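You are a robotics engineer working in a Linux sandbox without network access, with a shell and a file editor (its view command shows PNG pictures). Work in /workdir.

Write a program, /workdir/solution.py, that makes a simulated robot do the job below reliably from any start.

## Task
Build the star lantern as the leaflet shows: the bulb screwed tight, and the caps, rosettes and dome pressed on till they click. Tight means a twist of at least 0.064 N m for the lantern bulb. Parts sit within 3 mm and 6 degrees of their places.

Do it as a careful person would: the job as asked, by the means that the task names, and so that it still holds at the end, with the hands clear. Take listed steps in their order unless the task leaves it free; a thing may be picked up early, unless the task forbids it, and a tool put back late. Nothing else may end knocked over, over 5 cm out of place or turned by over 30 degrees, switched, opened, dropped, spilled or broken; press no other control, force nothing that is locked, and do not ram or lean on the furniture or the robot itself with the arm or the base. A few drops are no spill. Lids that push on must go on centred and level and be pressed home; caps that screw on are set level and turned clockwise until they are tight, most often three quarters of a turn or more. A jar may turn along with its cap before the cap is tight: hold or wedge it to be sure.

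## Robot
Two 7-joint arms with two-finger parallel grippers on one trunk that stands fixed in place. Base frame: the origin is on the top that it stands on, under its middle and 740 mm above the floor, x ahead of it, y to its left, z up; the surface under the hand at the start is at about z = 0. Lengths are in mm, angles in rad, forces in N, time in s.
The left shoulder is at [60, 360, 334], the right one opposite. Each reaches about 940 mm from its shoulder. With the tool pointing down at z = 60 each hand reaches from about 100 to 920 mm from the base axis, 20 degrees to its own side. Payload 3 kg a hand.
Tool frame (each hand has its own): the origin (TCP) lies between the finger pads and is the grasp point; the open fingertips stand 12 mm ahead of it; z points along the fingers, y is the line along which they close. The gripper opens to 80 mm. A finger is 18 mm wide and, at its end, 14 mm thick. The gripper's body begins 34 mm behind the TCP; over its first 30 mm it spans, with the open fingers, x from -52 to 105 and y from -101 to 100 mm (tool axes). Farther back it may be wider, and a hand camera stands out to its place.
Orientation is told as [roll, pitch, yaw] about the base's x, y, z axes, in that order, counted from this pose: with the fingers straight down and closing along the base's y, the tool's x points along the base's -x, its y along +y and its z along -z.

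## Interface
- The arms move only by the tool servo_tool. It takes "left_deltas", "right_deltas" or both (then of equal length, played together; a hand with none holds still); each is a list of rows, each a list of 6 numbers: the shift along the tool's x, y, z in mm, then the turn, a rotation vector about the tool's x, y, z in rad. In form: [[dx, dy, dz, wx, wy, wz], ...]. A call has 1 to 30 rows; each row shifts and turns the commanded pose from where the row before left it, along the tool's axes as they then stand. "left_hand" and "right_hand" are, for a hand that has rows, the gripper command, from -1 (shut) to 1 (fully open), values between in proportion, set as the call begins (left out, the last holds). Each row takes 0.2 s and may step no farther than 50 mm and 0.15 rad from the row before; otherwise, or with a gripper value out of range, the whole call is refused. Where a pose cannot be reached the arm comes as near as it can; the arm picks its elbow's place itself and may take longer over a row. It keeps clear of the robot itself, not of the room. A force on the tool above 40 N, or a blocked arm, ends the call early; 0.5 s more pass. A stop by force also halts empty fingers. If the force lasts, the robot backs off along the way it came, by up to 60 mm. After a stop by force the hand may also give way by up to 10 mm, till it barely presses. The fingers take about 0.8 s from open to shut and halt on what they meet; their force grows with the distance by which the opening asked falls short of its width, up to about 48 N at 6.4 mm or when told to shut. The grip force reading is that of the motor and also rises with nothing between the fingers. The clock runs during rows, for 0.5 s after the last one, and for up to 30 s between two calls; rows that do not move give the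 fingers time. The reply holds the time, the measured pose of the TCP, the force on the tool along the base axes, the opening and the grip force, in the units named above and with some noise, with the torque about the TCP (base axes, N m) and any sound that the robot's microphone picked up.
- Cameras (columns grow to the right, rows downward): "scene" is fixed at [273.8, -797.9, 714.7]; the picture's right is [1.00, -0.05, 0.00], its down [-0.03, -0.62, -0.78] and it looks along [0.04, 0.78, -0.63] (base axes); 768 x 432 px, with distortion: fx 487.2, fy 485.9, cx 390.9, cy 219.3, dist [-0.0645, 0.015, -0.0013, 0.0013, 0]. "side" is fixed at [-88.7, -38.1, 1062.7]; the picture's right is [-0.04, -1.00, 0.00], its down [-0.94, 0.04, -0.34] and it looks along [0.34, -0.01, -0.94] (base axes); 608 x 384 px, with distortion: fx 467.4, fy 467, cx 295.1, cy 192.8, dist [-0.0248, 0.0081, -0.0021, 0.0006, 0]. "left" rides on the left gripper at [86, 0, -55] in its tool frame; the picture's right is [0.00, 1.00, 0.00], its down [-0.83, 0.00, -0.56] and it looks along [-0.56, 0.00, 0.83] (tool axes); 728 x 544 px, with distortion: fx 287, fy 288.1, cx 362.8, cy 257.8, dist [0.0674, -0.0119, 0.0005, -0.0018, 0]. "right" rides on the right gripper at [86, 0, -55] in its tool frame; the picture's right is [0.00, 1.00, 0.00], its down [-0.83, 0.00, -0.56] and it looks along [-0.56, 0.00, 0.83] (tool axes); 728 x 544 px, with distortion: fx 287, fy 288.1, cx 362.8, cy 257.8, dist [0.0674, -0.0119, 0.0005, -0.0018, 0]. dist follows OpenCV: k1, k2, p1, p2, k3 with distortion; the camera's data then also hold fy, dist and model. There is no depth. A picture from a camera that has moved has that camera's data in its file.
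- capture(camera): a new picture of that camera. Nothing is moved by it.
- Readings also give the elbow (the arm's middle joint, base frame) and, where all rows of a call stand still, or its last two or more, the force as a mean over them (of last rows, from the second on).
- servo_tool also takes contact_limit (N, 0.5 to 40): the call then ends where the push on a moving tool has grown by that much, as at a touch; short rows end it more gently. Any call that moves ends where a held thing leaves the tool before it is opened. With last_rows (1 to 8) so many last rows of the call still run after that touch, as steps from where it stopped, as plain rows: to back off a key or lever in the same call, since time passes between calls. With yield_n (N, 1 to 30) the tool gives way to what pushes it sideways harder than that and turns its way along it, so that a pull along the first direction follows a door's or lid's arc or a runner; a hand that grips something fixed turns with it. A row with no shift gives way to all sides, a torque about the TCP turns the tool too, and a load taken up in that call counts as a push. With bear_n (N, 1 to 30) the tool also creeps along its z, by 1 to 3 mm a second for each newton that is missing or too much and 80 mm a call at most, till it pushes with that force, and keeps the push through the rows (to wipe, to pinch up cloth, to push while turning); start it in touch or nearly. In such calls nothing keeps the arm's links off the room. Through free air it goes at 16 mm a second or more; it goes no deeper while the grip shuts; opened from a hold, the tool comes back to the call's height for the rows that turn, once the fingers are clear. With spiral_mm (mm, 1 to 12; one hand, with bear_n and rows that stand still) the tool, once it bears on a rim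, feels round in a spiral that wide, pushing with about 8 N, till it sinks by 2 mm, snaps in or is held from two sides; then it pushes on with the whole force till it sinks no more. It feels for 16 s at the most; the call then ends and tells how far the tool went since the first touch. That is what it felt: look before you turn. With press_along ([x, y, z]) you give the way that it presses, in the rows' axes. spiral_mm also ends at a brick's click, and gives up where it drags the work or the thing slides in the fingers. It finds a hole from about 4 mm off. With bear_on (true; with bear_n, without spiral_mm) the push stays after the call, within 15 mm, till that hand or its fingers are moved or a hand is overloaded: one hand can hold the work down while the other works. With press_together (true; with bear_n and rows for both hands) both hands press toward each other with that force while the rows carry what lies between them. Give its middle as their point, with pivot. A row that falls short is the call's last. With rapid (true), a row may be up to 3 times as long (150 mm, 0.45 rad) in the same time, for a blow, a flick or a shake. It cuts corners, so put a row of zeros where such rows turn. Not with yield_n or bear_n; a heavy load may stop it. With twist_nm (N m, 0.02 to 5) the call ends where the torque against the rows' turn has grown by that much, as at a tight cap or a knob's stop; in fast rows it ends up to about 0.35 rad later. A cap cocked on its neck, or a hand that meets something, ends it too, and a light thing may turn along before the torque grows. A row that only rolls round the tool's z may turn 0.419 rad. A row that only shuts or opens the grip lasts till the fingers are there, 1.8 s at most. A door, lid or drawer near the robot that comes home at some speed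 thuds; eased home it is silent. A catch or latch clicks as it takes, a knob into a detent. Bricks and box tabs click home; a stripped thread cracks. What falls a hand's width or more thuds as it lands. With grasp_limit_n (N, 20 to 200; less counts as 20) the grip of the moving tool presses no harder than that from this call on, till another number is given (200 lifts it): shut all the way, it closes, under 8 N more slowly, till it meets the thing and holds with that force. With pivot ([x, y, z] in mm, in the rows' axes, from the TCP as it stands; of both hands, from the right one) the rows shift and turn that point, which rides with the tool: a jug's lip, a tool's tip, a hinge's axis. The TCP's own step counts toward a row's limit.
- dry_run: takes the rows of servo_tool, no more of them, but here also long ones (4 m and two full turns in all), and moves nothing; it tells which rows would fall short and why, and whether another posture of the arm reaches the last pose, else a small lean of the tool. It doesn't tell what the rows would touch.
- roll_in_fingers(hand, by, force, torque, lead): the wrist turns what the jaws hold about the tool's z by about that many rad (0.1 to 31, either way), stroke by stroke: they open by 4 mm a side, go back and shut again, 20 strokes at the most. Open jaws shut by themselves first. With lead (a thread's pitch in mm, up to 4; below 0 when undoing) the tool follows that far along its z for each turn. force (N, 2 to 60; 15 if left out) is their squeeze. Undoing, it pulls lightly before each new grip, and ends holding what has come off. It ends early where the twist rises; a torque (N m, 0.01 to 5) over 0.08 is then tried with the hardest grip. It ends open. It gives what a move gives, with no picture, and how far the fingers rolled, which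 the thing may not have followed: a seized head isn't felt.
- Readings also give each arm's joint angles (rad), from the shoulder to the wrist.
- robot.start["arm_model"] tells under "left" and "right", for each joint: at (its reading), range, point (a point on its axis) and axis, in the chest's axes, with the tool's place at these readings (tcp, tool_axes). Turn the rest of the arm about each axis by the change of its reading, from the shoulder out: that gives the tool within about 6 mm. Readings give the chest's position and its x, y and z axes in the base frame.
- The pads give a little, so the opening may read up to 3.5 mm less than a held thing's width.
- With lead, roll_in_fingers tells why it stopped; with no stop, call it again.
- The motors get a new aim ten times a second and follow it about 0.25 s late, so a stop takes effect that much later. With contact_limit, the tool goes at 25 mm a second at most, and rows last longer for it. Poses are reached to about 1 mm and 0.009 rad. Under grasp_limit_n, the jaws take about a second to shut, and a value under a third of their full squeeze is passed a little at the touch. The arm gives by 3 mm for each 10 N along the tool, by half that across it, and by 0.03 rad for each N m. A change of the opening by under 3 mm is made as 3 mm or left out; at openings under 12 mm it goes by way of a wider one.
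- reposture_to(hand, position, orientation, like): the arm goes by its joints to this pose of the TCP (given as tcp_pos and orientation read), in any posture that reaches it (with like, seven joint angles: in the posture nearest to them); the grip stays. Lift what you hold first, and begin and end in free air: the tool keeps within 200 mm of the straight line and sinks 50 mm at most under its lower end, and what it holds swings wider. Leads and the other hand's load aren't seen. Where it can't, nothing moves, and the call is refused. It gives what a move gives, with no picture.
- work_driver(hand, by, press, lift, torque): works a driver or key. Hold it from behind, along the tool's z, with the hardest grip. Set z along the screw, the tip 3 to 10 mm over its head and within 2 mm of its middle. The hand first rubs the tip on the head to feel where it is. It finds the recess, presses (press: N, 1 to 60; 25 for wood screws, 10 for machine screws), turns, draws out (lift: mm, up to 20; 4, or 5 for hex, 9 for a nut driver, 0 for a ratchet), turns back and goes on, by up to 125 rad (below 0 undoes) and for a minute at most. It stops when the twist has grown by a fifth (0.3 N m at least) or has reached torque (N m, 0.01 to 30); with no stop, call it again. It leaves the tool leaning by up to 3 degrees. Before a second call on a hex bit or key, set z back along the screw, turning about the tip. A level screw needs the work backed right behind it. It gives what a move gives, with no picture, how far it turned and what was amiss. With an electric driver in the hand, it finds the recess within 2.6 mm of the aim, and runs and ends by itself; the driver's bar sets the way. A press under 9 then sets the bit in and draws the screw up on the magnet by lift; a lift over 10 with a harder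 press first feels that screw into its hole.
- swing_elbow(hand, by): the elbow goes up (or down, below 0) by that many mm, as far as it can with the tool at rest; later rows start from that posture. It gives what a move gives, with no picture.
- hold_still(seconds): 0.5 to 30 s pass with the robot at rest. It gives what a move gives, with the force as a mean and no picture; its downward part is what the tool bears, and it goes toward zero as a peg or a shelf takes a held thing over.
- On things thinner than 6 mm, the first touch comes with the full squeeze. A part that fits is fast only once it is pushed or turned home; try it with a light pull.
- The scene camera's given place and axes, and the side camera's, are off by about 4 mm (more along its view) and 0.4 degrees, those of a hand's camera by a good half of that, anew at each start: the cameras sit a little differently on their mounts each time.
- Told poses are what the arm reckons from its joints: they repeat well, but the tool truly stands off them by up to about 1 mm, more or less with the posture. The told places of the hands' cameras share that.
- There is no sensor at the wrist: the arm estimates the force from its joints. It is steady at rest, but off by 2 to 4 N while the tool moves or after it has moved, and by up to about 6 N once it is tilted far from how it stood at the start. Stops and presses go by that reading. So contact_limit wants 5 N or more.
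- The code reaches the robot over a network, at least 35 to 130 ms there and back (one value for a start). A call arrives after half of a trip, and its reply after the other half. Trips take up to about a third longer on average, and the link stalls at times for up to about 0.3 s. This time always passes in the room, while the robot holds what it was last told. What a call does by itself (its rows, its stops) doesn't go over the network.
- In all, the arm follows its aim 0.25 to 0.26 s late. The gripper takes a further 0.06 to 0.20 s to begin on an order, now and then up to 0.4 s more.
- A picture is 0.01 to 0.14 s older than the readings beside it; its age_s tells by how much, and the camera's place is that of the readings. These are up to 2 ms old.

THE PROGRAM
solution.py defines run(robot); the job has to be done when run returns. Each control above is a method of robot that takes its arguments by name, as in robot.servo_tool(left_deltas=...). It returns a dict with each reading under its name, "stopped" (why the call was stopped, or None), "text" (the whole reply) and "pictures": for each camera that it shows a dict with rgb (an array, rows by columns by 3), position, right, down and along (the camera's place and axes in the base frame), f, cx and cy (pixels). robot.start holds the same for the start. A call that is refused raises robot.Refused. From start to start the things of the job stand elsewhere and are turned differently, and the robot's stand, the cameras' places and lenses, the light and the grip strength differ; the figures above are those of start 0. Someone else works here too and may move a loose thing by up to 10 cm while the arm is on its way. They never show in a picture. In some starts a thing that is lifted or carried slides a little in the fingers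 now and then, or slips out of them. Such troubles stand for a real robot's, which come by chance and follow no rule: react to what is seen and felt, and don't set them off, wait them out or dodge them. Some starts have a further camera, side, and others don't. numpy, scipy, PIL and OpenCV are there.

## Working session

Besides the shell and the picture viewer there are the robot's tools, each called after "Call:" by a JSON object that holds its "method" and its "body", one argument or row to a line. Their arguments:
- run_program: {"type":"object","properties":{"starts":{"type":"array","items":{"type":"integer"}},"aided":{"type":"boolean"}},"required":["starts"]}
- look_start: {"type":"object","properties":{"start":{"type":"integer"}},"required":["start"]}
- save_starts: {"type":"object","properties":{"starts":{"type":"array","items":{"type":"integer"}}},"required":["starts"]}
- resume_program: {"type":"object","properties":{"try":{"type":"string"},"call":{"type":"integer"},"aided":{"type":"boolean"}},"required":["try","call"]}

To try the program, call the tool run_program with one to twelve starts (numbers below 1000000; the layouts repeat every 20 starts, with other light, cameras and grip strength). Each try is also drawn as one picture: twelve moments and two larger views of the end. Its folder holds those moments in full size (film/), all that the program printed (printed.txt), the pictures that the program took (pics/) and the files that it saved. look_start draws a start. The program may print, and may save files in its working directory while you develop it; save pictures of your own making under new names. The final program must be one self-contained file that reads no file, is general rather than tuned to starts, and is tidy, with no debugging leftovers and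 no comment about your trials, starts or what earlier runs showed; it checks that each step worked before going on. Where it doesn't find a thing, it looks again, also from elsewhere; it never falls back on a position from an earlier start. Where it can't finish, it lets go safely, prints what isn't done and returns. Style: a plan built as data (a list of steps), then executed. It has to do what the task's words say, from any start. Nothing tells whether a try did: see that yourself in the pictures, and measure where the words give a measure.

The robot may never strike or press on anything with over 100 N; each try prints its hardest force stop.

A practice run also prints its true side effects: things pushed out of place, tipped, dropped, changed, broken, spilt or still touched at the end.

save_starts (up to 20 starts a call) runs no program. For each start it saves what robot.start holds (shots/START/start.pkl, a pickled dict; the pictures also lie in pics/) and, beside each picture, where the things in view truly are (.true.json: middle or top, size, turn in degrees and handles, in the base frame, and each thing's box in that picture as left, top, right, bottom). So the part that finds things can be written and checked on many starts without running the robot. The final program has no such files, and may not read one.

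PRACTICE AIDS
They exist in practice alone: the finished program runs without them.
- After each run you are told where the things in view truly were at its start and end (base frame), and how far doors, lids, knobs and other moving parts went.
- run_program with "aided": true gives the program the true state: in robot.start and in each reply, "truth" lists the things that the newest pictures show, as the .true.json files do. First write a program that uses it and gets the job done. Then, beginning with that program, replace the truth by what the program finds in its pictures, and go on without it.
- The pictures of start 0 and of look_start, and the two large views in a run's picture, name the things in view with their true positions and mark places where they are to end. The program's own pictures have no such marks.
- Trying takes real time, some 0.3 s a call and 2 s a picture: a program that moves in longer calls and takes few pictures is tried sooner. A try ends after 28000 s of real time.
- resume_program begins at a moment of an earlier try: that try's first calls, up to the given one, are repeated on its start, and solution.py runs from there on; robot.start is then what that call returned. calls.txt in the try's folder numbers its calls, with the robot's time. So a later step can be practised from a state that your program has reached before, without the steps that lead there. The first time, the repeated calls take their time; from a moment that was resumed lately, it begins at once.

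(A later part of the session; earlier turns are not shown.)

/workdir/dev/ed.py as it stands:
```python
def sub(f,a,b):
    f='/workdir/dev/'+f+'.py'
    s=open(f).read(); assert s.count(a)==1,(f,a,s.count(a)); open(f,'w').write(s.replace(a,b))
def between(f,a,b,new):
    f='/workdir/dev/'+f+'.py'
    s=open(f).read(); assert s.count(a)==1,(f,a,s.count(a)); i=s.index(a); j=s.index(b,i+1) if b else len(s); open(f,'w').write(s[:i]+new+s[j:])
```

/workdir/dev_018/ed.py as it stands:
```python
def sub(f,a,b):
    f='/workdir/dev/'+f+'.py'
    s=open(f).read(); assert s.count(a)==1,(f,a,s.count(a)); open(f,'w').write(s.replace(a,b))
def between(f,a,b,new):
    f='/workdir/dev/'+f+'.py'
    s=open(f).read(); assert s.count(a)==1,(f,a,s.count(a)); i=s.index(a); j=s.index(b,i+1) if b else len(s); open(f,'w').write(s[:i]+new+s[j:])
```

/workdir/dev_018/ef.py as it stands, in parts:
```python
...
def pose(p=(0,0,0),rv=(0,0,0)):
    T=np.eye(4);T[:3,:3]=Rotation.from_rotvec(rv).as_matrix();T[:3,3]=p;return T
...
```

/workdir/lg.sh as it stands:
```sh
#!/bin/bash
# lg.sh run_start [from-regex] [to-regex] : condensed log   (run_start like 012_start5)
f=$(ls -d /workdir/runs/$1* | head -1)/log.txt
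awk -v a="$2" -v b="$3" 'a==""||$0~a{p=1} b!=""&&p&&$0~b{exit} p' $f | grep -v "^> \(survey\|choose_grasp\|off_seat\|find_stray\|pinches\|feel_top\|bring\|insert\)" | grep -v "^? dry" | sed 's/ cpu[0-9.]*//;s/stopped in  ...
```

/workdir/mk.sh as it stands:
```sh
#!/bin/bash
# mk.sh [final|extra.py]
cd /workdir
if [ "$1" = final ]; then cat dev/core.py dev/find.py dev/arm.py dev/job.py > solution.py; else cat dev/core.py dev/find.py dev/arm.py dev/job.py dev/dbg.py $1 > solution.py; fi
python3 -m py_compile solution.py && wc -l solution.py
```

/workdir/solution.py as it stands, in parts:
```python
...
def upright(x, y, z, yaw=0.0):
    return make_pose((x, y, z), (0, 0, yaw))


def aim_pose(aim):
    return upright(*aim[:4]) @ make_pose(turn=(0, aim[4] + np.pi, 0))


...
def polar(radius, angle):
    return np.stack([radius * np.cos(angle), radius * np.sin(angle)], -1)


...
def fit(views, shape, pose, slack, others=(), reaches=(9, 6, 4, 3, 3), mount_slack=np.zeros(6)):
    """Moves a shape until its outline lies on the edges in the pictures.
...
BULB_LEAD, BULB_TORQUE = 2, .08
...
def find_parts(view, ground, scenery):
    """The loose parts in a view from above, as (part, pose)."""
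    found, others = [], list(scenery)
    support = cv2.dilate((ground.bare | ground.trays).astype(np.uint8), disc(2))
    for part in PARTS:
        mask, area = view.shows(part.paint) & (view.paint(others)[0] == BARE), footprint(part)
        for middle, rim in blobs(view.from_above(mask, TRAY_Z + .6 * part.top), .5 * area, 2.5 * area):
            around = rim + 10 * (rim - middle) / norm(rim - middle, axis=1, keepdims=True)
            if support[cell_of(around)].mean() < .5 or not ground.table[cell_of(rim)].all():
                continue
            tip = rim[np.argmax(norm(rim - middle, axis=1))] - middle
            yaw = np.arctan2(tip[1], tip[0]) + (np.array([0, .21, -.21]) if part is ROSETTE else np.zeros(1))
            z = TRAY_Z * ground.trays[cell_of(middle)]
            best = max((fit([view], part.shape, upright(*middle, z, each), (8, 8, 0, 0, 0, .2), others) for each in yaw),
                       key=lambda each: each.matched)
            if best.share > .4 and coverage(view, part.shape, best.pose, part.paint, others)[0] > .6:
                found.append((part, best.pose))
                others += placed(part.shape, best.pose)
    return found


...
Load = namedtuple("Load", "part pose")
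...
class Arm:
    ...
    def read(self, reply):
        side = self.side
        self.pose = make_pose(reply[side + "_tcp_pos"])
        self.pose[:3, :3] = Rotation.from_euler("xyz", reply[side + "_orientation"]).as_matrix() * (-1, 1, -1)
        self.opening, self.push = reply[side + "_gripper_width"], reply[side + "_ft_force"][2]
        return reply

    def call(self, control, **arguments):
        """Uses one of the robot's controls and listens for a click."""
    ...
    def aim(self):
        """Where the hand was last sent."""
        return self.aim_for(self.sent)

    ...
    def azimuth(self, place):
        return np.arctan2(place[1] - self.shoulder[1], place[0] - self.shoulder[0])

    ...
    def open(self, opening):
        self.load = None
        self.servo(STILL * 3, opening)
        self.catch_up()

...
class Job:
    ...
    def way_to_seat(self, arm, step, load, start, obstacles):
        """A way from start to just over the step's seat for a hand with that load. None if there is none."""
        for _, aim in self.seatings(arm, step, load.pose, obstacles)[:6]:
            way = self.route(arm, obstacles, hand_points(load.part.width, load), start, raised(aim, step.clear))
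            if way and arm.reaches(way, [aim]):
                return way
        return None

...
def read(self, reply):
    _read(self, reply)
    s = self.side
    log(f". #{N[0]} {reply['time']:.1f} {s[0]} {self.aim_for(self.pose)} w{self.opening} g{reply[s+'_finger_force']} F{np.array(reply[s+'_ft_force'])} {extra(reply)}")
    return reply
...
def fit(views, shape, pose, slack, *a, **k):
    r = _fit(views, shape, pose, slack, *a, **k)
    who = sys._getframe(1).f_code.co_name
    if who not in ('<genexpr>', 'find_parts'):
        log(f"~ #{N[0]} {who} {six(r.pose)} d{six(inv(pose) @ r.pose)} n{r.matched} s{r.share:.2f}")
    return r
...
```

```bash
cd /workdir && sed -n 1,300p dev/job.py
```

```text
# --------------------------------------------------------------------------- the job

# seat: the part's pose on the frame. clear: how far over its seat it is free of everything.
# rest: how far over its seat it may come to rest once it is on its peg or in its socket.
# side: the arm that fetches it. fasten: what is done once it has been lowered to its seat.
Step = namedtuple("Step", "name part seat clear rest side fasten")

ATTEMPTS = 14
CARRY_Z = 62
MARGIN_COSTS = {2: 1.2, 5: .4, 9: 0}


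class Job:
    """The two arms and what is known about the table."""

    def __init__(self, robot):
        self.robot = robot
        self.arms = {side: Arm(robot, side) for side in ("right", "left")}
        self.frame = self.ground = self.astray = None
        self.leaflet, self.loose, self.done, self.failed_grasps = [], [], [], []

    # What is where

    def lantern(self, left_out=None):
        """The frame with the parts that are on it."""
        parts = [solid for step in self.done if step is not left_out for solid in placed(step.part.shape, step.seat)]
        return placed(FRAME + parts, self.frame)

    def scenery(self):
        return self.lantern() + placed(LOOP, self.frame) + self.leaflet

    def solids(self, *left_out):
        """All that stands on the table, without the loose parts at these poses."""
        return self.scenery() + [solid for part, pose in self.loose if not any(pose is other for other in left_out)
                                 for solid in placed(part.shape, pose)]

    def floor(self):
        """A map of the heights that nothing loose can lie under."""
        heights = cv2.erode(np.minimum(self.ground.heights, TRAY_Z), disc(5))
        return cv2.circle(heights, tuple(map(int, self.frame[:2, 3] - MAP_CORNER)), 120, FLOOR_Z, -1)

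    def obstacles(self, *left_out):
        return Obstacles(self.ground, self.solids(*left_out) + POST)

    def follow_frame(self, view, hiding=(), search=False):
        """Brings the frame's pose up to date. With search, it may have been moved far."""
        pose = fit_frame([view], self.frame, self.lantern()[len(FRAME):] + list(hiding))
        if pose is None and search:
            pose = find_frame(view, hiding)
            if pose is not None:
                turned = turn_to_loop([view], pose)
                change = yaw_of(self.frame) - yaw_of(pose)
                pose = pose @ upright(0, 0, 0, change - wrap(change, TURN / 5)) if turned is None else turned
        if pose is not None:
            self.frame = pose
        return pose is not None

    @staticmethod
    def lookouts(arm):
        """Aims from which the camera looks straight down, first on the arm's own tray."""
        places = ((420, 280, 0), (400, 60, 0), (400, 470, 0), (520, 330, .3), (330, 160, -.7))
        return [np.array([x, arm.sign * y, 300, arm.sign * yaw, .6]) for x, y, yaw in places]

    def look_round(self, arm, lookout):
        """Looks at the table. Returns the view and whether the frame was seen."""
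        self.travel(arm, lookout, opening=None if arm.load else 80)
        view = arm.look()
        frame_seen = self.follow_frame(view, arm.carried(), search=True)
        self.ground = Ground(view, self.scenery() + arm.carried(), self.ground)
        return view, frame_seen

    def survey(self, arm, lookout):
        """Looks at the table and returns the loose parts that it shows."""
        found = find_parts(self.look_round(arm, lookout)[0], self.ground, self.scenery() + arm.carried())
        self.loose = found + [(part, pose) for part, pose in self.loose if not self.ground.seen[cell_of(pose[:2, 3])]
                              and all(norm(pose[:2, 3] - other[:2, 3]) > 20 for _, other in found)]
        return found

    def look_from(self, arm, aims):
        """Views from those of the aims that the hand can get to."""
        views = []
        for aim in map(arm.outward, np.array(aims)):
            way = self.route(arm, self.obstacles(), hand_points(80), arm.aim, aim)
            if way and arm.reaches(way):
                arm.go(way, opening=80)
                views.append(arm.look())
        return views

    def get_bearings(self):
        """Finds the frame, its loop and the leaflet."""
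        for arm in self.arms.values():
            arm.go([np.r_[arm.aim[:2], 350, arm.aim[3:]]])
        self.park(self.arms["left"])
        views = []
        for lookouts in zip(*(self.lookouts(arm) for arm in self.arms.values())):
            for arm, lookout in zip(self.arms.values(), lookouts):
                arm.go([lookout], opening=80)
                arm.balance_colours()
                views.append(arm.look())
                self.park(arm)
            for view in views[::-1]:
                pose = find_frame(view)
                self.frame = None if pose is None else turn_to_loop(views, pose)
                if self.frame is not None:
                    self.leaflet = find_leaflet(views, self.frame)
                    self.ground = Ground(view, self.scenery())
                    return
        raise Setback("the frame and its loop weren't found")

    def calibrate(self, arm):
        """Learns how the camera sits on the hand by looking at the frame from several sides."""
        for lookout in self.lookouts(arm):
            if self.look_round(arm, lookout)[1]:
                break
        middle = self.frame[:2, 3]
        views = self.look_from(arm, [[*middle + (60, 0), 250, 0, .3]] + [
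            [*middle + polar(30, yaw), 115, yaw, 0] for yaw in np.array([0, -1.3, -2.6]) * arm.sign])
        if len(views) < 2:
            raise Setback("the frame can't be looked at closely")
        flat = upright(*middle, 0, yaw_of(self.frame))
        found = fit(views, FRAME, flat, (5, 5, 0, .003, .003, .1), self.lantern()[len(FRAME):],
                    (9, 9, 6, 4, 3, 3), (3, 3, 3, .005, .005, .005))
        if found.share < .65:
            raise Setback("the frame didn't look the same from all sides")
        self.frame, arm.mount, arm.calibrated = found.pose, found.mount, True

    # Getting about

    @staticmethod
    def route(arm, obstacles, points, start, goal):
        """The lowest clear way up from start, across, and down to goal. None if there is none."""
        hang = max(aim[2] - apply(aim_pose(aim), points)[:, 2].min() for aim in (start, goal))
        for height in CARRY_Z + hang + np.array([0, 25, 60, 130, 220]):
            first, last = (arm.outward(np.r_[aim[:2], max(aim[2], height), aim[3:]]) for aim in (start, goal))
            across = [arm.outward(aim) for aim in line(first, last)]
            ends = line(start, first, 10) + line(last, goal, 10)
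            fine = [aim for pair in zip([first] + across, across) for aim in line(*pair, 12, .08)]
            if obstacles.margin(points, fine, headroom=8) >= 9 and obstacles.margin(points, ends):
                return [first, *across, goal]
        return None

    def travel(self, arm, goal, opening=None):
        points = hand_points(max(opening or 0, arm.opening), arm.load)
        way = self.route(arm, self.obstacles(), points, arm.aim, goal)
        arm.go(way or [arm.outward(np.r_[aim[:2], 320, aim[3:]]) for aim in (arm.aim, goal)] + [goal], opening=opening)

    def other_than(self, arm):
        return self.arms["right" if arm.side == "left" else "left"]

    def park(self, arm):
        goal = np.array([340, arm.sign * 570, 330, 0, 0])
        if norm(arm.aim - goal) > 10:
            if arm.aim[2] < 280:
                self.travel(arm, goal)
            else:
                arm.go([arm.outward(aim) for aim in line(arm.aim, goal)])

    # Choosing a grasp

    def awkwardness(self, arm, aim):
        """The cost of a grasp for a twisted wrist, a cramped elbow and earlier failures of its like."""
        failures = sum(norm(aim[:3] - other[:3]) < 20 and norm(aim[3:] - other[3:]) < .4 for other in self.failed_grasps)
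        return .25 * abs(arm.twist(aim)) + max(0, 225 - arm.stretch(raised(aim, 25))) / 20 + failures

    def grasps(self, arm, part, pose, obstacles):
        """Aims at which the hand can grip a standing part, as (cost, aim).

        A steep hand may stay a little short. A point's boss has ten sides, and is best held by its flats.
        """
        points, choices = hand_points(part.width + FINGER_PLAY), []
        stances = [(lean, 0) for lean in LEANS] + [(lean, 6) for lean in LEANS[-3:]]
        for lean, short in stances[:1] if part is BULB else stances:
            for k in range(0, 20, 2 if part is ROSETTE else 1):
                yaw, on_corners = yaw_of(pose) + k * TURN / 20, k % 2 * (part.turns == 1)
                place = pose[:3, 3] + (*polar(short, yaw), part.tips + tip_drop(lean))
                aim = arm.aim_for(aim_pose([*place, yaw, lean]))
                if arm.may_reach(aim) and (lean == 0 or abs(arm.twist(aim)) < 1.25):
                    margin = obstacles.margin(points, [aim])
                    if margin:
                        cost = 3 * lean + short / 12 + 1.5 * on_corners + MARGIN_COSTS[margin]
                        choices.append((cost + self.awkwardness(arm, aim), aim))
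        return choices

    def pinches(self, arm, part, pose, obstacles):
        """Ways to pinch a part however it lies, as (cost, hover, aim, width), the best for righting it first."""
        points, choices = apply(pose, skin(part.shape)), []
        offsets = [(x, 0, z) for x in (0, -4, 4, -7, 7) for z in (0, 4, 7, 9, 10.5)]
        anchors = apply(pose, np.outer((.2, .5, .75), (0, 0, part.top)))
        for yaw in np.arctan2(pose[1, 2], pose[0, 2]) + np.arange(24) * TURN / 24:
            for lean in PINCH_LEANS:
                axes = aim_pose([0, 0, 0, yaw, lean])
                turned, tilt = points @ axes[:3, :3], righting_lean(axes.T @ pose)[1]
                for place in (anchor @ axes[:3, :3] - offset for anchor in anchors for offset in offsets):
                    pinch = judge_pinch(turned - place)
                    if pinch:
                        middle, width, cost = pinch
                        aim = arm.aim_for(axes @ make_pose(place + (0, middle, 0)))
                        hover = arm.aim_for(axes @ make_pose((place[0], place[1] + middle, turned[:, 2].min() - 17)))
                        cost += tilt_cost(part, tilt) + .5 * abs(lean) + self.awkwardness(arm, aim)
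                        choices.append((cost, hover, aim, width))
        clear = []
        for cost, hover, aim, width in choices:
            natural = arm.may_reach(aim) and (aim[4] < 1 or abs(arm.twist(aim)) < .6)
            margin = natural and obstacles.margin(hand_points(width + PINCH_PLAY), [aim], headroom=0)
            if margin:
                clear.append((cost + MARGIN_COSTS[margin] / 2, hover, aim, width))
        return sorted(clear, key=lambda choice: choice[0])

    def seatings(self, arm, step, hold, obstacles):
        """Aims at which a part held so lies on its seat, the best first."""
        points, choices = hand_points(step.part.width + FINGER_PLAY), []
        for yaw in np.arange(step.part.turns) * TURN / step.part.turns:
            aim = arm.aim_for(self.frame @ step.seat @ upright(0, 0, 0, yaw) @ inv(hold))
            natural = aim[4] < .15 or aim[4] < STEEPEST_SEATING and abs(arm.twist(aim)) < 1.25
            if natural and arm.may_reach(aim) and arm.stretch(raised(aim, step.clear)) > 225:
                margin = obstacles.margin(points, [aim], headroom=.5)
                if margin:
                    choices.append((.25 * abs(arm.twist(aim)) + MARGIN_COSTS[margin], aim))
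        return sorted(choices, key=lambda choice: choice[0])

    def choose_grasp(self, arm, part, pose, obstacles, step=None):
        """The best grasp with its way there: if possible, one from which the step's seat can be reached."""
        choices = []
        for cost, aim in self.grasps(arm, part, pose, obstacles):
            choices.append((cost + 4, aim, False))
            seatings = self.seatings(arm, step, inv(aim_pose(aim)) @ pose, obstacles) if step else []
            choices += [(cost + more, aim, True) for more, _ in seatings[:1]]
        points, out_of_reach = hand_points(part.width + FINGER_PLAY), []
        for _, aim, to_seat in sorted(choices, key=lambda choice: choice[0]):
            if len(out_of_reach) < 40 and not any(aim is other for other in out_of_reach):
                hover = raised(aim, part.top - part.tips + 6)
                outlook = arm.outward(np.r_[hover[:2] + polar(50 * (aim[4] < .3), aim[3]), 105, aim[3:]])
                ways = [self.route(arm, obstacles, points, *ends) for ends in ((arm.aim, outlook), (outlook, hover))]
                inward = np.r_[polar(-5, arm.azimuth(aim)), 0, 0, 0]
                if not (all(ways) and arm.reaches(*ways, [hover + inward], [aim + inward])):
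                    out_of_reach.append(aim)
                elif not to_seat or self.way_to_seat(arm, step, Load(part, inv(aim_pose(aim)) @ pose), hover, obstacles):
                    return aim, ways
        return None

    def way_to_seat(self, arm, step, load, start, obstacles):
        """A way from start to just over the step's seat for a hand with that load. None if there is none."""
        for _, aim in self.seatings(arm, step, load.pose, obstacles)[:6]:
            way = self.route(arm, obstacles, hand_points(load.part.width, load), start, raised(aim, step.clear))
            if way and arm.reaches(way, [aim]):
                return way
        return None

    # Handling parts

    def find(self, arm, part):
        """The poses of the loose parts of a kind, the easiest to reach first."""
        for lookout in self.lookouts(arm):
            poses = [pose for other, pose in self.survey(arm, lookout) if other is part]
            if poses:
                return sorted(poses, key=lambda pose: -norm(pose[:2, 3] - arm.shoulder[:2]))
        self.astray = part
        raise Setback("no %s was found" % part.name)

    def forget(self, part, pose):
        """Takes a part off the map. It counts as astray until it is fastened or put down."""
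        self.loose, self.astray = [found for found in self.loose if found[1] is not pose], part

    def grip(self, arm, part, pose, grasp):
        """Moves in on a part from close by, shuts the fingers on it and lifts it."""
        self.failed_grasps.append(grasp)
        if arm.creep(grasp) > 3:
            raise Setback("the fingers met something beside the %s" % part.name)
        arm.shut(part.squeeze)
        if abs(arm.opening - part.width) > 3.5:
            raise Setback("the fingers didn't close on the %s" % part.name)
        arm.load = Load(part, inv(arm.pose) @ pose)
        arm.go([raised(arm.aim, part.top - part.tips + 6)], stride=10)
        self.failed_grasps.pop()

    def pick(self, arm, part, pose, grasp, ways):
        """Takes a standing part, after two closer looks on the way to it."""
        self.forget(part, pose)
        others, hand, views = self.solids(), inv(pose) @ aim_pose(grasp), []

        def look_again(guess, reaches):
            views.append(arm.look())
            found = fit(views, part.shape, guess, (6, 6, 1, 0, 0, .1 * (part.turns < 20)), others, reaches)
            coloured = part.paint == WHITE or coverage(views[-1], part.shape, found.pose, part.paint, others)[0] > .5
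            if found.share < .5 or not coloured:
                raise Setback("the %s isn't where it was" % part.name)
            return found.pose

        arm.go(ways[0], opening=part.width + FINGER_PLAY)
        pose = look_again(pose, WIDE_REACHES)
        correction = arm.aim_for(pose @ hand) - grasp
        arm.approach([aim + correction for aim in ways[1]], stride=20)
        pose = look_again(pose, WIDE_REACHES[1:])
        grasp = arm.aim_for(pose @ hand)
        arm.go([np.r_[grasp[:2], arm.aim[2], grasp[3:]]])
        self.grip(arm, part, pose, grasp)
        arm.load.pose[1, 3] = 0

    def set_down(self, arm):
        """Puts the load on bare table as upright as it goes, where the hand can take it again from above."""
```

```bash
cd /workdir && sed -n 300,561p dev/job.py; cat dev/dbg.py
```

```text
        """Puts the load on bare table as upright as it goes, where the hand can take it again from above."""
        part, hold = arm.load
        obstacles, points = self.obstacles(), hand_points(part.width + FINGER_PLAY, arm.load)
        lean, tilt = righting_lean(hold)
        height = -apply(aim_pose([0, 0, 0, 0, lean]), points)[:, 2].min()
        room = cv2.distanceTransform(self.ground.bare.astype(np.uint8), cv2.DIST_L2, 5)
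        spots = (np.argwhere(room[::10, ::10] > 30) * 10)[:, ::-1] + MAP_CORNER
        aims = [np.r_[spot, height, arm.azimuth(spot), lean] for spot in spots
                if 330 < norm(spot - arm.shoulder[:2]) < 580 and abs(arm.azimuth(spot)) < .7]
        for aim in sorted(aims, key=lambda aim: norm(aim[:2] - arm.aim[:2]) - 8 * min(room[cell_of(aim)], 60)):
            later = [np.r_[aim[:2], max(height, 40) + 20, aim[3], each] for each in (0, PINCH_LEANS[-1] * (tilt > .5))]
            if arm.stretch(raised(aim, 60)) > 250 and obstacles.margin(points, [raised(aim, 2), *later]) >= 9:
                way = self.route(arm, obstacles, points, arm.aim, raised(aim, 20))
                if way and arm.reaches(way, [aim]):
                    arm.approach(way)
                    arm.lower(height - 4, limit=6, stride=2)
                    self.release(arm, part)
                    self.astray = None
                    return
        raise Setback("there is no room to put the %s down" % part.name)

    def rescue(self, arm, part, pose):
        """Takes a part from however it lies and puts it on bare table, turned toward upright."""
        self.forget(part, pose)
        obstacles = self.obstacles()
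        for _, hover, aim, width in self.pinches(arm, part, pose, obstacles)[:150]:
            points = hand_points(width + PINCH_PLAY)
            free = obstacles.margin(points, line(hover, aim, 5), headroom=0)
            way = free and self.route(arm, obstacles, points, arm.aim, hover)
            if way and arm.reaches(way, [aim]):
                arm.approach(way, opening=width + PINCH_PLAY)
                self.grip(arm, part._replace(width=width, squeeze=25), pose, aim)
                self.set_down(arm)
                self.astray = part
                return
        raise Setback("the %s can't be gripped where it is" % part.name)

    def find_stray(self, arm, part):
        """The pose of a part that got away, looked for first near the hand. None if it isn't seen."""
        near = arm.aim[:2]
        ahead = arm.azimuth(near)
        first = arm.outward(np.r_[near + polar(50, ahead), 170, ahead, .6])
        for lookout in [first] * arm.reaches([first]) + self.lookouts(arm):
            spots = find_strays(self.look_round(arm, lookout)[0], self.ground, part, self.solids())
            for spot in sorted(spots, key=lambda spot: norm(spot - near))[:2]:
                views = self.look_from(arm, [[*spot, 75 + 1.3 * part.top, arm.azimuth(spot) + turn, 0]
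                                             for turn in (-1.5, 1.5, 0)])
                if len(views) > 1:
                    self.follow_frame(views[-1])
                    pose = search_pose(views, part, spot, self.solids(), self.floor())
                    if pose is not None:
                        return pose
        return None

    def retrieve(self, arm):
        """Deals with the part that is astray. True if it had to be moved."""
        part = self.astray
        pose = None if part is BULB else self.find_stray(arm, part)
        if pose is None or pose[2, 2] > np.cos(.16) and pose[2, 3] < TRAY_Z + 5:
            self.astray = None
            return False
        self.rescue(arm, part, pose)
        return True

    @staticmethod
    def release(arm, part):
        arm.open(part.width + FINGER_PLAY)
        arm.go([raised(arm.aim, part.top - part.tips + 8)], stride=10)

    def fetch(self, arm, step):
        """Takes a part for the step. A neighbour that is in the hand's way is first put aside."""
        poses = self.find(arm, step.part)
        for pose in poses:
            choice = self.choose_grasp(arm, step.part, pose, self.obstacles(pose), step)
            if choice:
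                return self.pick(arm, step.part, pose, *choice)
        neighbours = sorted(self.loose, key=lambda found: norm(found[1][:2, 3] - poses[0][:2, 3]))
        for part, pose in neighbours[1:5]:
            if self.choose_grasp(arm, step.part, poses[0], self.obstacles(poses[0], pose)):
                choice = self.choose_grasp(arm, part, pose, self.obstacles(pose))
                if choice:
                    self.pick(arm, part, pose, *choice)
                    return self.set_down(arm)
        if step.part is BULB:
            raise Setback("the bulb can't be gripped where it is")
        return self.rescue(arm, step.part, poses[0])

    def seat_aim(self, arm, step):
        """The aim nearest to the hand's yaw at which the load lies on its seat."""
        turns = np.arange(step.part.turns) * TURN / step.part.turns
        aims = [arm.aim_for(self.frame @ step.seat @ upright(0, 0, 0, yaw) @ inv(arm.load.pose)) for yaw in turns]
        return min(aims, key=lambda aim: abs(aim[3] - arm.aim[3]))

    def bring(self, arm, step):
        """Carries the load over its seat. If this grip doesn't allow that, puts it down and returns False."""
        way = self.way_to_seat(arm, step, arm.load, arm.aim, self.obstacles())
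        if way:
            arm.approach(way)
        elif step.part is not BULB:
            self.set_down(arm)
        return bool(way)

    def see_frame(self, arm):
        if not self.follow_frame(arm.look(), arm.carried()):
            raise Setback("the frame isn't where it was")

    def insert(self, arm, step):
        """Lines the load up by sight and lowers it onto its peg or into its socket."""
        self.see_frame(arm)
        goal = self.seat_aim(arm, step)
        arm.go([raised(goal, step.clear)])
        arm.lower(goal[2] - 2, stride=2)
        sunk = arm.clicks or arm.z - goal[2] < step.rest or arm.feel_for_hole()
        if not arm.clicks:
            self.see_frame(arm)
            if not sunk or norm(self.off_seat(arm, step)[:2]) > 4.5:
                raise Setback("the %s missed its seat" % step.name)

    def off_seat(self, arm, step):
        """Where the load is, counted from its seat, if it hasn't slid in the fingers."""
        return (inv(self.frame @ step.seat) @ arm.pose @ arm.load.pose)[:3, 3]

    def feel_top(self, arm, step, opening=0):
        """Touches the top of the step's part with the fingertips. Returns how much too high it stands."""
        seat = self.frame @ step.seat
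        obstacles, points = self.obstacles(), hand_points(opening)
        aims = [arm.aim_for(aim_pose([*seat[:2, 3], seat[2, 3] + step.part.top + 12.3, arm.aim[3] + turn, 0]))
                for turn in (0, .6, -.6, 1.2, -1.2, 1.8, -1.8)]
        for aim in aims:
            if arm.may_reach(aim) and obstacles.margin(points, [raised(aim, 10)]):
                arm.go([np.r_[arm.aim[:2], max(arm.aim[2], aim[2] + 16), arm.aim[3:]], raised(aim, 16)])
                arm.servo(STILL * 5, opening, grasp_limit_n=20)
                arm.lower(aim[2] - 4, limit=6, stride=1.5)
                return arm.z - aim[2]
        raise Setback("the top of the %s can't be reached" % step.name)

    # Fastening

    def screw(self, arm, step):
        """Turns the bulb in until it is tight."""
        arm.open(step.part.width + 8)
        if not any(arm.roll(9, BULB_TORQUE) for _ in range(4)):
            raise Setback("the bulb doesn't get tight")
        self.release(arm, step.part)
        self.follow_frame(arm.look(), placed(step.part.shape, self.frame @ step.seat))
        if abs(self.feel_top(arm, step)) > 2.5:
            raise Setback("the bulb isn't down in its socket")
        arm.go([raised(arm.aim, 15)])

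    def settle(self, arm, step):
        """Works a star point down between the ribs of its cell. In doubt, feels how high it lies."""
        for swing in (.08, .18):
            if self.off_seat(arm, step)[2] > 2.5:
                arm.wiggle(swing)
        doubtful = self.off_seat(arm, step)[2] > 2.5
        self.release(arm, step.part)
        if doubtful:
            if self.feel_top(arm, step, opening=12) > 2.5:
                raise Setback("the %s rests on the ribs" % step.name)
            arm.go([raised(arm.aim, 20)])

    def click(self, arm, step):
        """Presses a part home, first in the grip and then, if need be, with the fingertips."""
        seat_z = (self.frame @ step.seat)[2, 3]
        if arm.clicks == 0:
            arm.press(24, seat_z + step.part.tips + tip_drop(arm.aim[4]) - 2.5)
        self.release(arm, step.part)
        for force in (30, 45):
            if arm.clicks == 0:
                self.feel_top(arm, step)
                arm.press(force, seat_z + step.part.top + 12 - 3)
                arm.go([raised(arm.aim, 15)])
        if arm.clicks == 0:
            raise Setback("the %s didn't click" % step.name)

    # Carrying out the plan

    def attempt(self, arm, step):
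        """One go at a step. False if it only put a part down in a better place."""
        if not arm.calibrated:
            self.calibrate(arm)
        if arm.load:
            self.survey(arm, self.lookouts(arm)[0])
            if step.part is not BULB:
                self.set_down(arm)
                self.astray = step.part
        elif not (self.astray and self.retrieve(arm)):
            self.fetch(arm, step)
        if not (arm.load and self.bring(arm, step)):
            return False
        arm.clicks = 0
        self.insert(arm, step)
        step.fasten(self, arm, step)
        return True

    def carry_out(self, step):
        """Works at a step until it is done. False if it can't be."""
        arm, self.failed_grasps = self.arms[step.side], []
        for _ in range(ATTEMPTS):
            try:
                self.park(self.other_than(arm))
                if self.attempt(arm, step):
                    self.done.append(step)
                    self.astray = None
                    return True
            except Setback as setback:
                print("%s: %s" % (step.name, setback))
                arm.back_off()
        return False

    def let_go(self):
        for arm in self.arms.values():
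            if arm.load:
                self.set_down(arm)

    def look_over(self):
        """Looks at the lantern from above and strikes out the steps whose parts aren't in their places."""
        if self.done:
            arm = self.arms[self.done[-1].side]
            self.park(self.other_than(arm))
            view, _ = self.look_round(arm, arm.outward(np.r_[self.frame[:2, 3] + (70, 0), 200, 0, .6]))
            seen = [coverage(view, step.part.shape, self.frame @ step.seat, step.part.paint, self.lantern(step))
                    for step in self.done]
            self.done = [step for step, (share, area) in zip(self.done, seen) if share > .5 or area < 60]

    def clear_hands(self):
        for arm in self.arms.values():
            self.park(arm)


def make_plan():
    """The leaflet's steps, in its order."""
    def on_peg(radius, fifths, z, yaw=0.0):
        return upright(0, 0, 0, fifths * TURN / 5) @ upright(radius, 0, z, yaw)

    plan = [Step("bulb", BULB, upright(0, 0, FLOOR_Z), 36, 8.5, "right", Job.screw)]
    plan += [Step(POINTS[k].name, POINTS[k], on_peg(TALL_PEG_RADIUS, k, FLOOR_Z), 39, 14, "left", Job.settle)
             for k in (0, 2, 4, 3, 1)]
    plan += [Step("cap %d" % (k + 1), CAP, on_peg(TALL_PEG_RADIUS, k, FLOOR_Z + 20), 19, 4, "right", Job.click)
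             for k in range(5)]
    plan += [Step("rosette %d" % (k + 1), ROSETTE, on_peg(SHORT_PEG_RADIUS, k + .5, FLOOR_Z, TURN / 20), 21, 4,
                  "right", Job.click) for k in range(5)]
    return plan + [Step("dome", DOME, upright(0, 0, FLOOR_Z), 47, 4, "left", Job.click)]


def run(robot):
    plan, job = make_plan(), Job(robot)

    def build():
        job.get_bearings()
        for step in plan:
            if not job.carry_out(step):
                break

    for stage in (build, job.let_go, job.look_over, job.clear_hands):
        try:
            stage()
        except Setback as setback:
            print(setback)
    done = [step.name for step in job.done]
    missing = [step.name for step in plan if step.name not in done]
    print("Not done: " + ", ".join(missing) if missing else "The lantern is built.")


# ---- development helpers
import pickle, re, time, traceback
LOG = open('log.txt', 'w')
np.set_printoptions(precision=2, suppress=True, linewidth=200)
def log(*a): print(re.sub(' +', ' ', ' '.join(map(str, a))).replace('[ ', '[').replace(' ]', ']'), file=LOG, flush=True)
STD = ('time', 'left_', 'right_', 'chest', 'left joints', 'right joints', 'stops so far')
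def extra(rep): return ' | '.join(l for l in rep['text'].split('\n') if not l.startswith(STD)).replace('the force on the tool changed by as much as was asked; the commanded pose now lies on the row\'s line, as far along as the tool got', 'TOUCH')
def six(T): return np.r_[T[:3, 3], np.degrees(Rotation.from_matrix(T[:3, :3]).as_rotvec())]
N = [0]; LAST = [None]
_read = Arm.read
def read(self, reply):
    _read(self, reply)
    s = self.side
    log(f". #{N[0]} {reply['time']:.1f} {s[0]} {self.aim_for(self.pose)} w{self.opening} g{reply[s+'_finger_force']} F{np.array(reply[s+'_ft_force'])} {extra(reply)}")
    return reply
Arm.read = read
_fit = fit
def fit(views, shape, pose, slack, *a, **k):
    r = _fit(views, shape, pose, slack, *a, **k)
    who = sys._getframe(1).f_code.co_name
    if who not in ('<genexpr>', 'find_parts'):
        log(f"~ #{N[0]} {who} {six(r.pose)} d{six(inv(pose) @ r.pose)} n{r.matched} s{r.share:.2f}")
    return r
import sys
def traced(name, show=lambda self, r, a: ''):
    f = getattr(Job, name); static = isinstance(Job.__dict__[name], staticmethod)
    def g(*a, **k):
        t = time.process_time(); log('>', name, *[x.name for x in a if isinstance(x, (Step, Part))])
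        try: r = f(*a, **k)
        except Setback as e: log('! SETBACK', name, e); raise
        x = show(a[0], r, a)
        if x: log('<', name, x, f'cpu{time.process_time()-t:.1f}')
        return r
    setattr(Job, name, staticmethod(g) if static else g)
traced('survey', lambda s, r, a: ' '.join(f"{p.name[:3]}({T[0,3]:.0f},{T[1,3]:.0f})" for p, T in r))
traced('choose_grasp', lambda s, r, a: str(r and r[0]))
traced('off_seat', lambda s, r, a: str(r))
traced('find_stray', lambda s, r, a: 'None' if r is None else f"{apply(r, np.array([[14.6*(a[2].turns==1),0,a[2].top/2]]))[0]} tilt {np.degrees(np.arccos(r[2,2].clip(-1,1))):.0f}")
traced('pinches', lambda s, r, a: f'{len(r)} ' + ' '.join(f'{c:.1f} {aim} w{w:.0f};' for c, _, aim, w in r[:2]))
traced('feel_top', lambda s, r, a: f'{r:.1f}')
traced('calibrate', lambda s, r, a: f'{six(a[1].mount)}')
traced('bring', lambda s, r, a: str(r))
for n in ('pick', 'set_down', 'insert', 'screw', 'settle', 'click', 'carry_out', 'rescue'): traced(n)
class Counted:
    def __init__(self, robot): self._r = robot
    def __getattr__(self, n):
        f = getattr(self._r, n)
        if n in ('start', 'Refused'): return f
        def g(**k):
            N[0] += 1
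            try: r = f(**k)
            except self._r.Refused as e: log('! REFUSED', n, e); raise
            if n == 'dry_run' and 'every row' not in r['text']: log('? dry', r['text'][:140].replace('\n', ' '))
            return r
        return g
_run = run
def run(robot): _run(Counted(robot))

_shut = Arm.shut
_coverage = coverage
def coverage(*a):
    r = _coverage(*a)
    if sys._getframe(1).f_code.co_name == 'look_over': log('COVER', a[3], round(r[0], 2), r[1])
    return r
_search = search_pose
def search_pose(views, part, spot, known, floor):
    r = _search(views, part, spot, known, floor)
    T = LAST[0]; T = T['things'] if isinstance(T, dict) else T or []
    t = min([t for t in T if 'centre' in t and part.name.split()[0] in t['name']], key=lambda t: norm(spot - t['centre'][:2]), default=None)
    log('SEARCH', part.name, spot, r is not None, 'true', t and (t['centre'], t['tilt']))
    pickle.dump(dict(part=part.name, spot=spot, known=known, floor=floor.astype(np.float16), pose=r, truth=t, views=[v.n for v in views]), open('search_%03d.pkl' % N[0], 'wb'))
    return r
_look = Arm.look
def look(self):
    reply = self.call("capture", camera=self.side); LAST[:] = [reply.get('truth')]
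    view = View(reply["pictures"][self.side], self.mount, placed(finger_shape(self.opening), self.pose), self.gains)
    pickle.dump(dict(gains=self.gains, side=self.side, pose=self.pose, mount=self.mount, opening=self.opening, load=self.load and (self.load.part.name, self.load.pose), truth=reply.get('truth')), open('look_%03d.pkl' % N[0], 'wb'))
    if self.load and reply.get('truth'):
        P = self.pose @ self.load.pose
        c = apply(P, np.array([[14.6 * (self.load.part.turns == 1), 0, self.load.part.top / 2]]))[0]
        T = reply['truth']; T = T['things'] if isinstance(T, dict) and 'things' in T else T
        try:
            t = min([t for t in T if 'centre' in t], key=lambda t: norm(c - t['centre']))
            if norm(c - t['centre']) < 30: log('T', N[0], t['name'], self.pose[:3, :3].T @ (t['centre'] - c), t['tilt'], t['yaw'], np.degrees(yaw_of(P)).round(1))
        except Exception as e: log('T?', e, str(T)[:300])
    view.n = N[0]
    return view
Arm.look = look
```

```bash
cd /workdir && sed -i 's/, headroom=0)/)/' dev/job.py && grep -n "headroom" dev/*.py && grep -n "obstacles.margin" dev/job.py && ./mk.sh final && (python3 -m pyflakes solution.py 2>/dev/null || echo "no pyflakes") && awk 'length > 120 {print FILENAME": "FNR": "length}' solution.py; ./lg.sh 022_start26 | grep -n -B12 "didn't get where" | grep -v fit_frame | cut -c1-200 | tail -30
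```

```text
dev/arm.py:78:    def margin(self, points, aims, headroom=1):
dev/arm.py:81:        cells, z = cell_of(places), places[:, 2] - headroom
dev/job.py:138:            if obstacles.margin(points, fine, headroom=8) >= 9 and obstacles.margin(points, ends):
dev/job.py:216:                margin = obstacles.margin(points, [aim], headroom=.5)
138:            if obstacles.margin(points, fine, headroom=8) >= 9 and obstacles.margin(points, ends):
178:                    margin = obstacles.margin(points, [aim])
204:            margin = natural and obstacles.margin(hand_points(width + PINCH_PLAY), [aim])
216:                margin = obstacles.margin(points, [aim], headroom=.5)
311:            if arm.stretch(raised(aim, 60)) > 250 and obstacles.margin(points, [raised(aim, 2), *later]) >= 9:
327:            free = obstacles.margin(points, line(hover, aim, 5))
429:            if arm.may_reach(aim) and obstacles.margin(points, [raised(aim, 10)]):
1405 solution.py
no pyflakes
solution.py: 464: 121
solution.py: 809: 122
solution.py: 1006: 121
solution.py: 1081: 121
502-SEARCH cap [300.08 -111.11] True true ([300.0, -111.0, 22.0], 90)
503-< find_stray [300.16 -110.75 21.84] tilt 90
504-> rescue cap
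505-< pinches 141 3.1 [297.05 -113.67 31.44 0.75 -0.42] w15; 3.1 [300.77 -110.18 31.39 0.75 -0.42] w15;
506-. #471 889.1 r [320. -89. 76.8 0.76 -0.42] w22.1 g0.1 F[-0.1 -1.4 -1.7] 
507-. #472 891.9 r [292.6 -117.5 45.9 0.76 -0.42] w22.1 g0.1 F[0.2 0.6 -0.8] 
508-. #473 894.2 r [297.1 -113.8 31.7 0.75 -0.42] w22.1 g0.0 F[0.5 -0.5 -0.5] 
509-. #474 896.6 r [297.1 -113.8 31.7 0.75 -0.42] w15.1 g21.1 F[0.6 -0.3 -0.6] 
510-. #475 897.8 r [296.9 -113.9 51. 0.75 -0.42] w15.1 g20.2 F[-0.5 -1.5 -0.8] 
511-> set_down
512-. #479 900.3 r [352.5 -187.8 80.7 0.45 -0.11] w15.1 g21.4 F[-0.1 -0.2 -0.8] right hand out of reach, approached as far as the arm can: row 6 (row 6: the arm would meet the robot's body; short by 2
513:! SETBACK set_down the right hand didn't get where it was sent
514:! SETBACK rescue the right hand didn't get where it was sent
```

```bash
cd /workdir && grep -n "#479 " runs/022_start26/log.txt | cut -c1-600; grep -n -A14 "#479 " runs/022_start26/log.txt | cut -c1-220; for n in 464 809 1006 1081; do sed -n ${n}p solution.py; done; grep -l "robot's body" runs/0*/log.txt | while read f; do echo $f $(grep -c "^\. .*robot's body" $f); done
```

```text
593:. #479 900.3 r [352.5 -187.8 80.7 0.45 -0.11] w15.1 g21.4 F[-0.1 -0.2 -0.8] right hand out of reach, approached as far as the arm can: row 6 (row 6: the arm would meet the robot's body; short by 21.0 mm and 0.07 rad)
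593:. #479 900.3 r [352.5 -187.8 80.7 0.45 -0.11] w15.1 g21.4 F[-0.1 -0.2 -0.8] right hand out of reach, approached as far as the arm can: row 6 (row 6: the arm would meet the robot's body; short by 21.0 mm and 0.07 rad)
594-! SETBACK set_down the right hand didn't get where it was sent
595-! SETBACK rescue the right hand didn't get where it was sent
596-. #480 901.1 r [352.2 -187.6 80.7 0.45 -0.11] w15.1 g21.0 F[-0.2 -0.2 -0.5] right hand out of reach, approached as far as the arm can: row 1 (row 1: the arm would meet the robot's body; short by 10.0 mm and 0.0 rad)
597-. #481 903.1 r [300.7 -110.7 96.9 0.8 0.] w15.1 g20.6 F[0.5 0.3 -1.8] 
598-> survey
599-. #482 906.0 r [420.2 -280.1 299.9 0. 0.6] w15.1 g21.2 F[-1.7 -1.1 -0.8] 
600-T 483 brass cap [0.05 0. 0.08] 32 -89.0 110.1
601-~ #483 fit_frame [297.09 -37.28 0.75 0.01 0.02 4.38] d[-0.08 0.22 0.75 0.01 0.02 0.12] n526 s0.90
602-< survey dom(389,116) ros(410,-240) ros(340,-243) ros(413,-311) ros(338,-313) ros(341,-383) cap(225,-274) cap(272,-314) cap(226,-354) cpu1.2
603-> set_down
604-. #485 909.9 r [518.8 -400.3 106.1 -0.09 0.77] w15.1 g20.6 F[-1.2 -2.3 0.] 
605-. #486 913.4 r [519.9 -400.2 38.8 -0.09 0.77] w15.1 g21.4 F[-1.5 -3.3 1.6] 
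606-. #487 916.9 r [520.7 -399.6 17.6 -0.09 0.77] w15.1 g20.9 F[-2.2 -2.1 0.2] stopped in row 14 (right hand): TOUCH
607-. #488 918.3 r [520.7 -399.7 17.5 -0.09 0.77] w26.1 g0.2 F[-2.3 -2.4 0.] 
            best = max((fit([view], part.shape, upright(*middle, z, each), (8, 8, 0, 0, 0, .2), others) for each in yaw),
        reply = self.read(self.call("roll_in_fingers", hand=self.side, by=angle, force=10, torque=torque, lead=BULB_LEAD))
        failures = sum(norm(aim[:3] - other[:3]) < 20 and norm(aim[3:] - other[3:]) < .4 for other in self.failed_grasps)
                elif not to_seat or self.way_to_seat(arm, step, Load(part, inv(aim_pose(aim)) @ pose), hover, obstacles):
runs/011_start1/log.txt 0
runs/012_start5/log.txt 0
runs/018_start11/log.txt 0
runs/018_start16/log.txt 0
runs/019_start0/log.txt 0
runs/019_start15/log.txt 0
runs/019_start17/log.txt 0
runs/019_start19/log.txt 0
runs/020_start20/log.txt 0
runs/020_start25/log.txt 1
runs/020_start31/log.txt 0
runs/021_start23/log.txt 0
runs/022_start26/log.txt 2
runs/022_start28/log.txt 0
```

```bash
cd /workdir && python3 - <<'E'
exec(open('/workdir/dev/ed.py').read())
sub('find','''            best = max((fit([view], part.shape, upright(*middle, z, each), (8, 8, 0, 0, 0, .2), others) for each in yaw),
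                       key=lambda each: each.matched)
''','''            fits = [fit([view], part.shape, upright(*middle, z, yaw), (8, 8, 0, 0, 0, .2), others) for yaw in yaws]
            best = max(fits, key=lambda each: each.matched)
''')
sub('find','''            yaw = np.arctan2(tip[1], tip[0]) + (np.array''','''            yaws = np.arctan2(tip[1], tip[0]) + (np.array''')
sub('arm','''        reply = self.read(self.call("roll_in_fingers", hand=self.side, by=angle, force=10, torque=torque, lead=BULB_LEAD))
        self.sent = self.pose.copy()
''','''        reply = self.call("roll_in_fingers", hand=self.side, by=angle, force=10, torque=torque, lead=BULB_LEAD)
        self.read(reply)
        self.sent = self.pose.copy()
''')
sub('job','''        failures = sum(norm(aim[:3] - other[:3]) < 20 and norm(aim[3:] - other[3:]) < .4 for other in self.failed_grasps)
''','''        failures = sum(norm((aim - other)[:3]) < 20 and norm((aim - other)[3:]) < .4 for other in self.failed_grasps)
''')
sub('job','''                inward = np.r_[polar(-5, arm.azimuth(aim)), 0, 0, 0]
''','''                inward, load = np.r_[polar(-5, arm.azimuth(aim)), 0, 0, 0], Load(part, inv(aim_pose(aim)) @ pose)
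''')
sub('job','''self.way_to_seat(arm, step, Load(part, inv(aim_pose(aim)) @ pose), hover, obstacles):''','''self.way_to_seat(arm, step, load, hover, obstacles):''')
E
./mk.sh final && awk 'length > 120 {print FILENAME": "FNR": "length}' solution.py
python3 - <<'E'
import ast,re
s=open('/workdir/solution.py').read()
t=ast.parse(s)
names=[]
for n in ast.walk(t):
    if isinstance(n,(ast.FunctionDef,ast.ClassDef)): names.append(n.name)
for n in t.body:
    if isinstance(n,ast.Assign):
        for x in ast.walk(n.targets[0]):
            if isinstance(x,ast.Name): names.append(x.id)
    if isinstance(n,(ast.Import,ast.ImportFrom)):
        names+= [a.asname or a.name for a in n.names]
for n in set(names):
    if len(re.findall(r'\b'+n+r'\b',s))<2: print('unused',n)
E
```

```text
1406 solution.py
unused run
```

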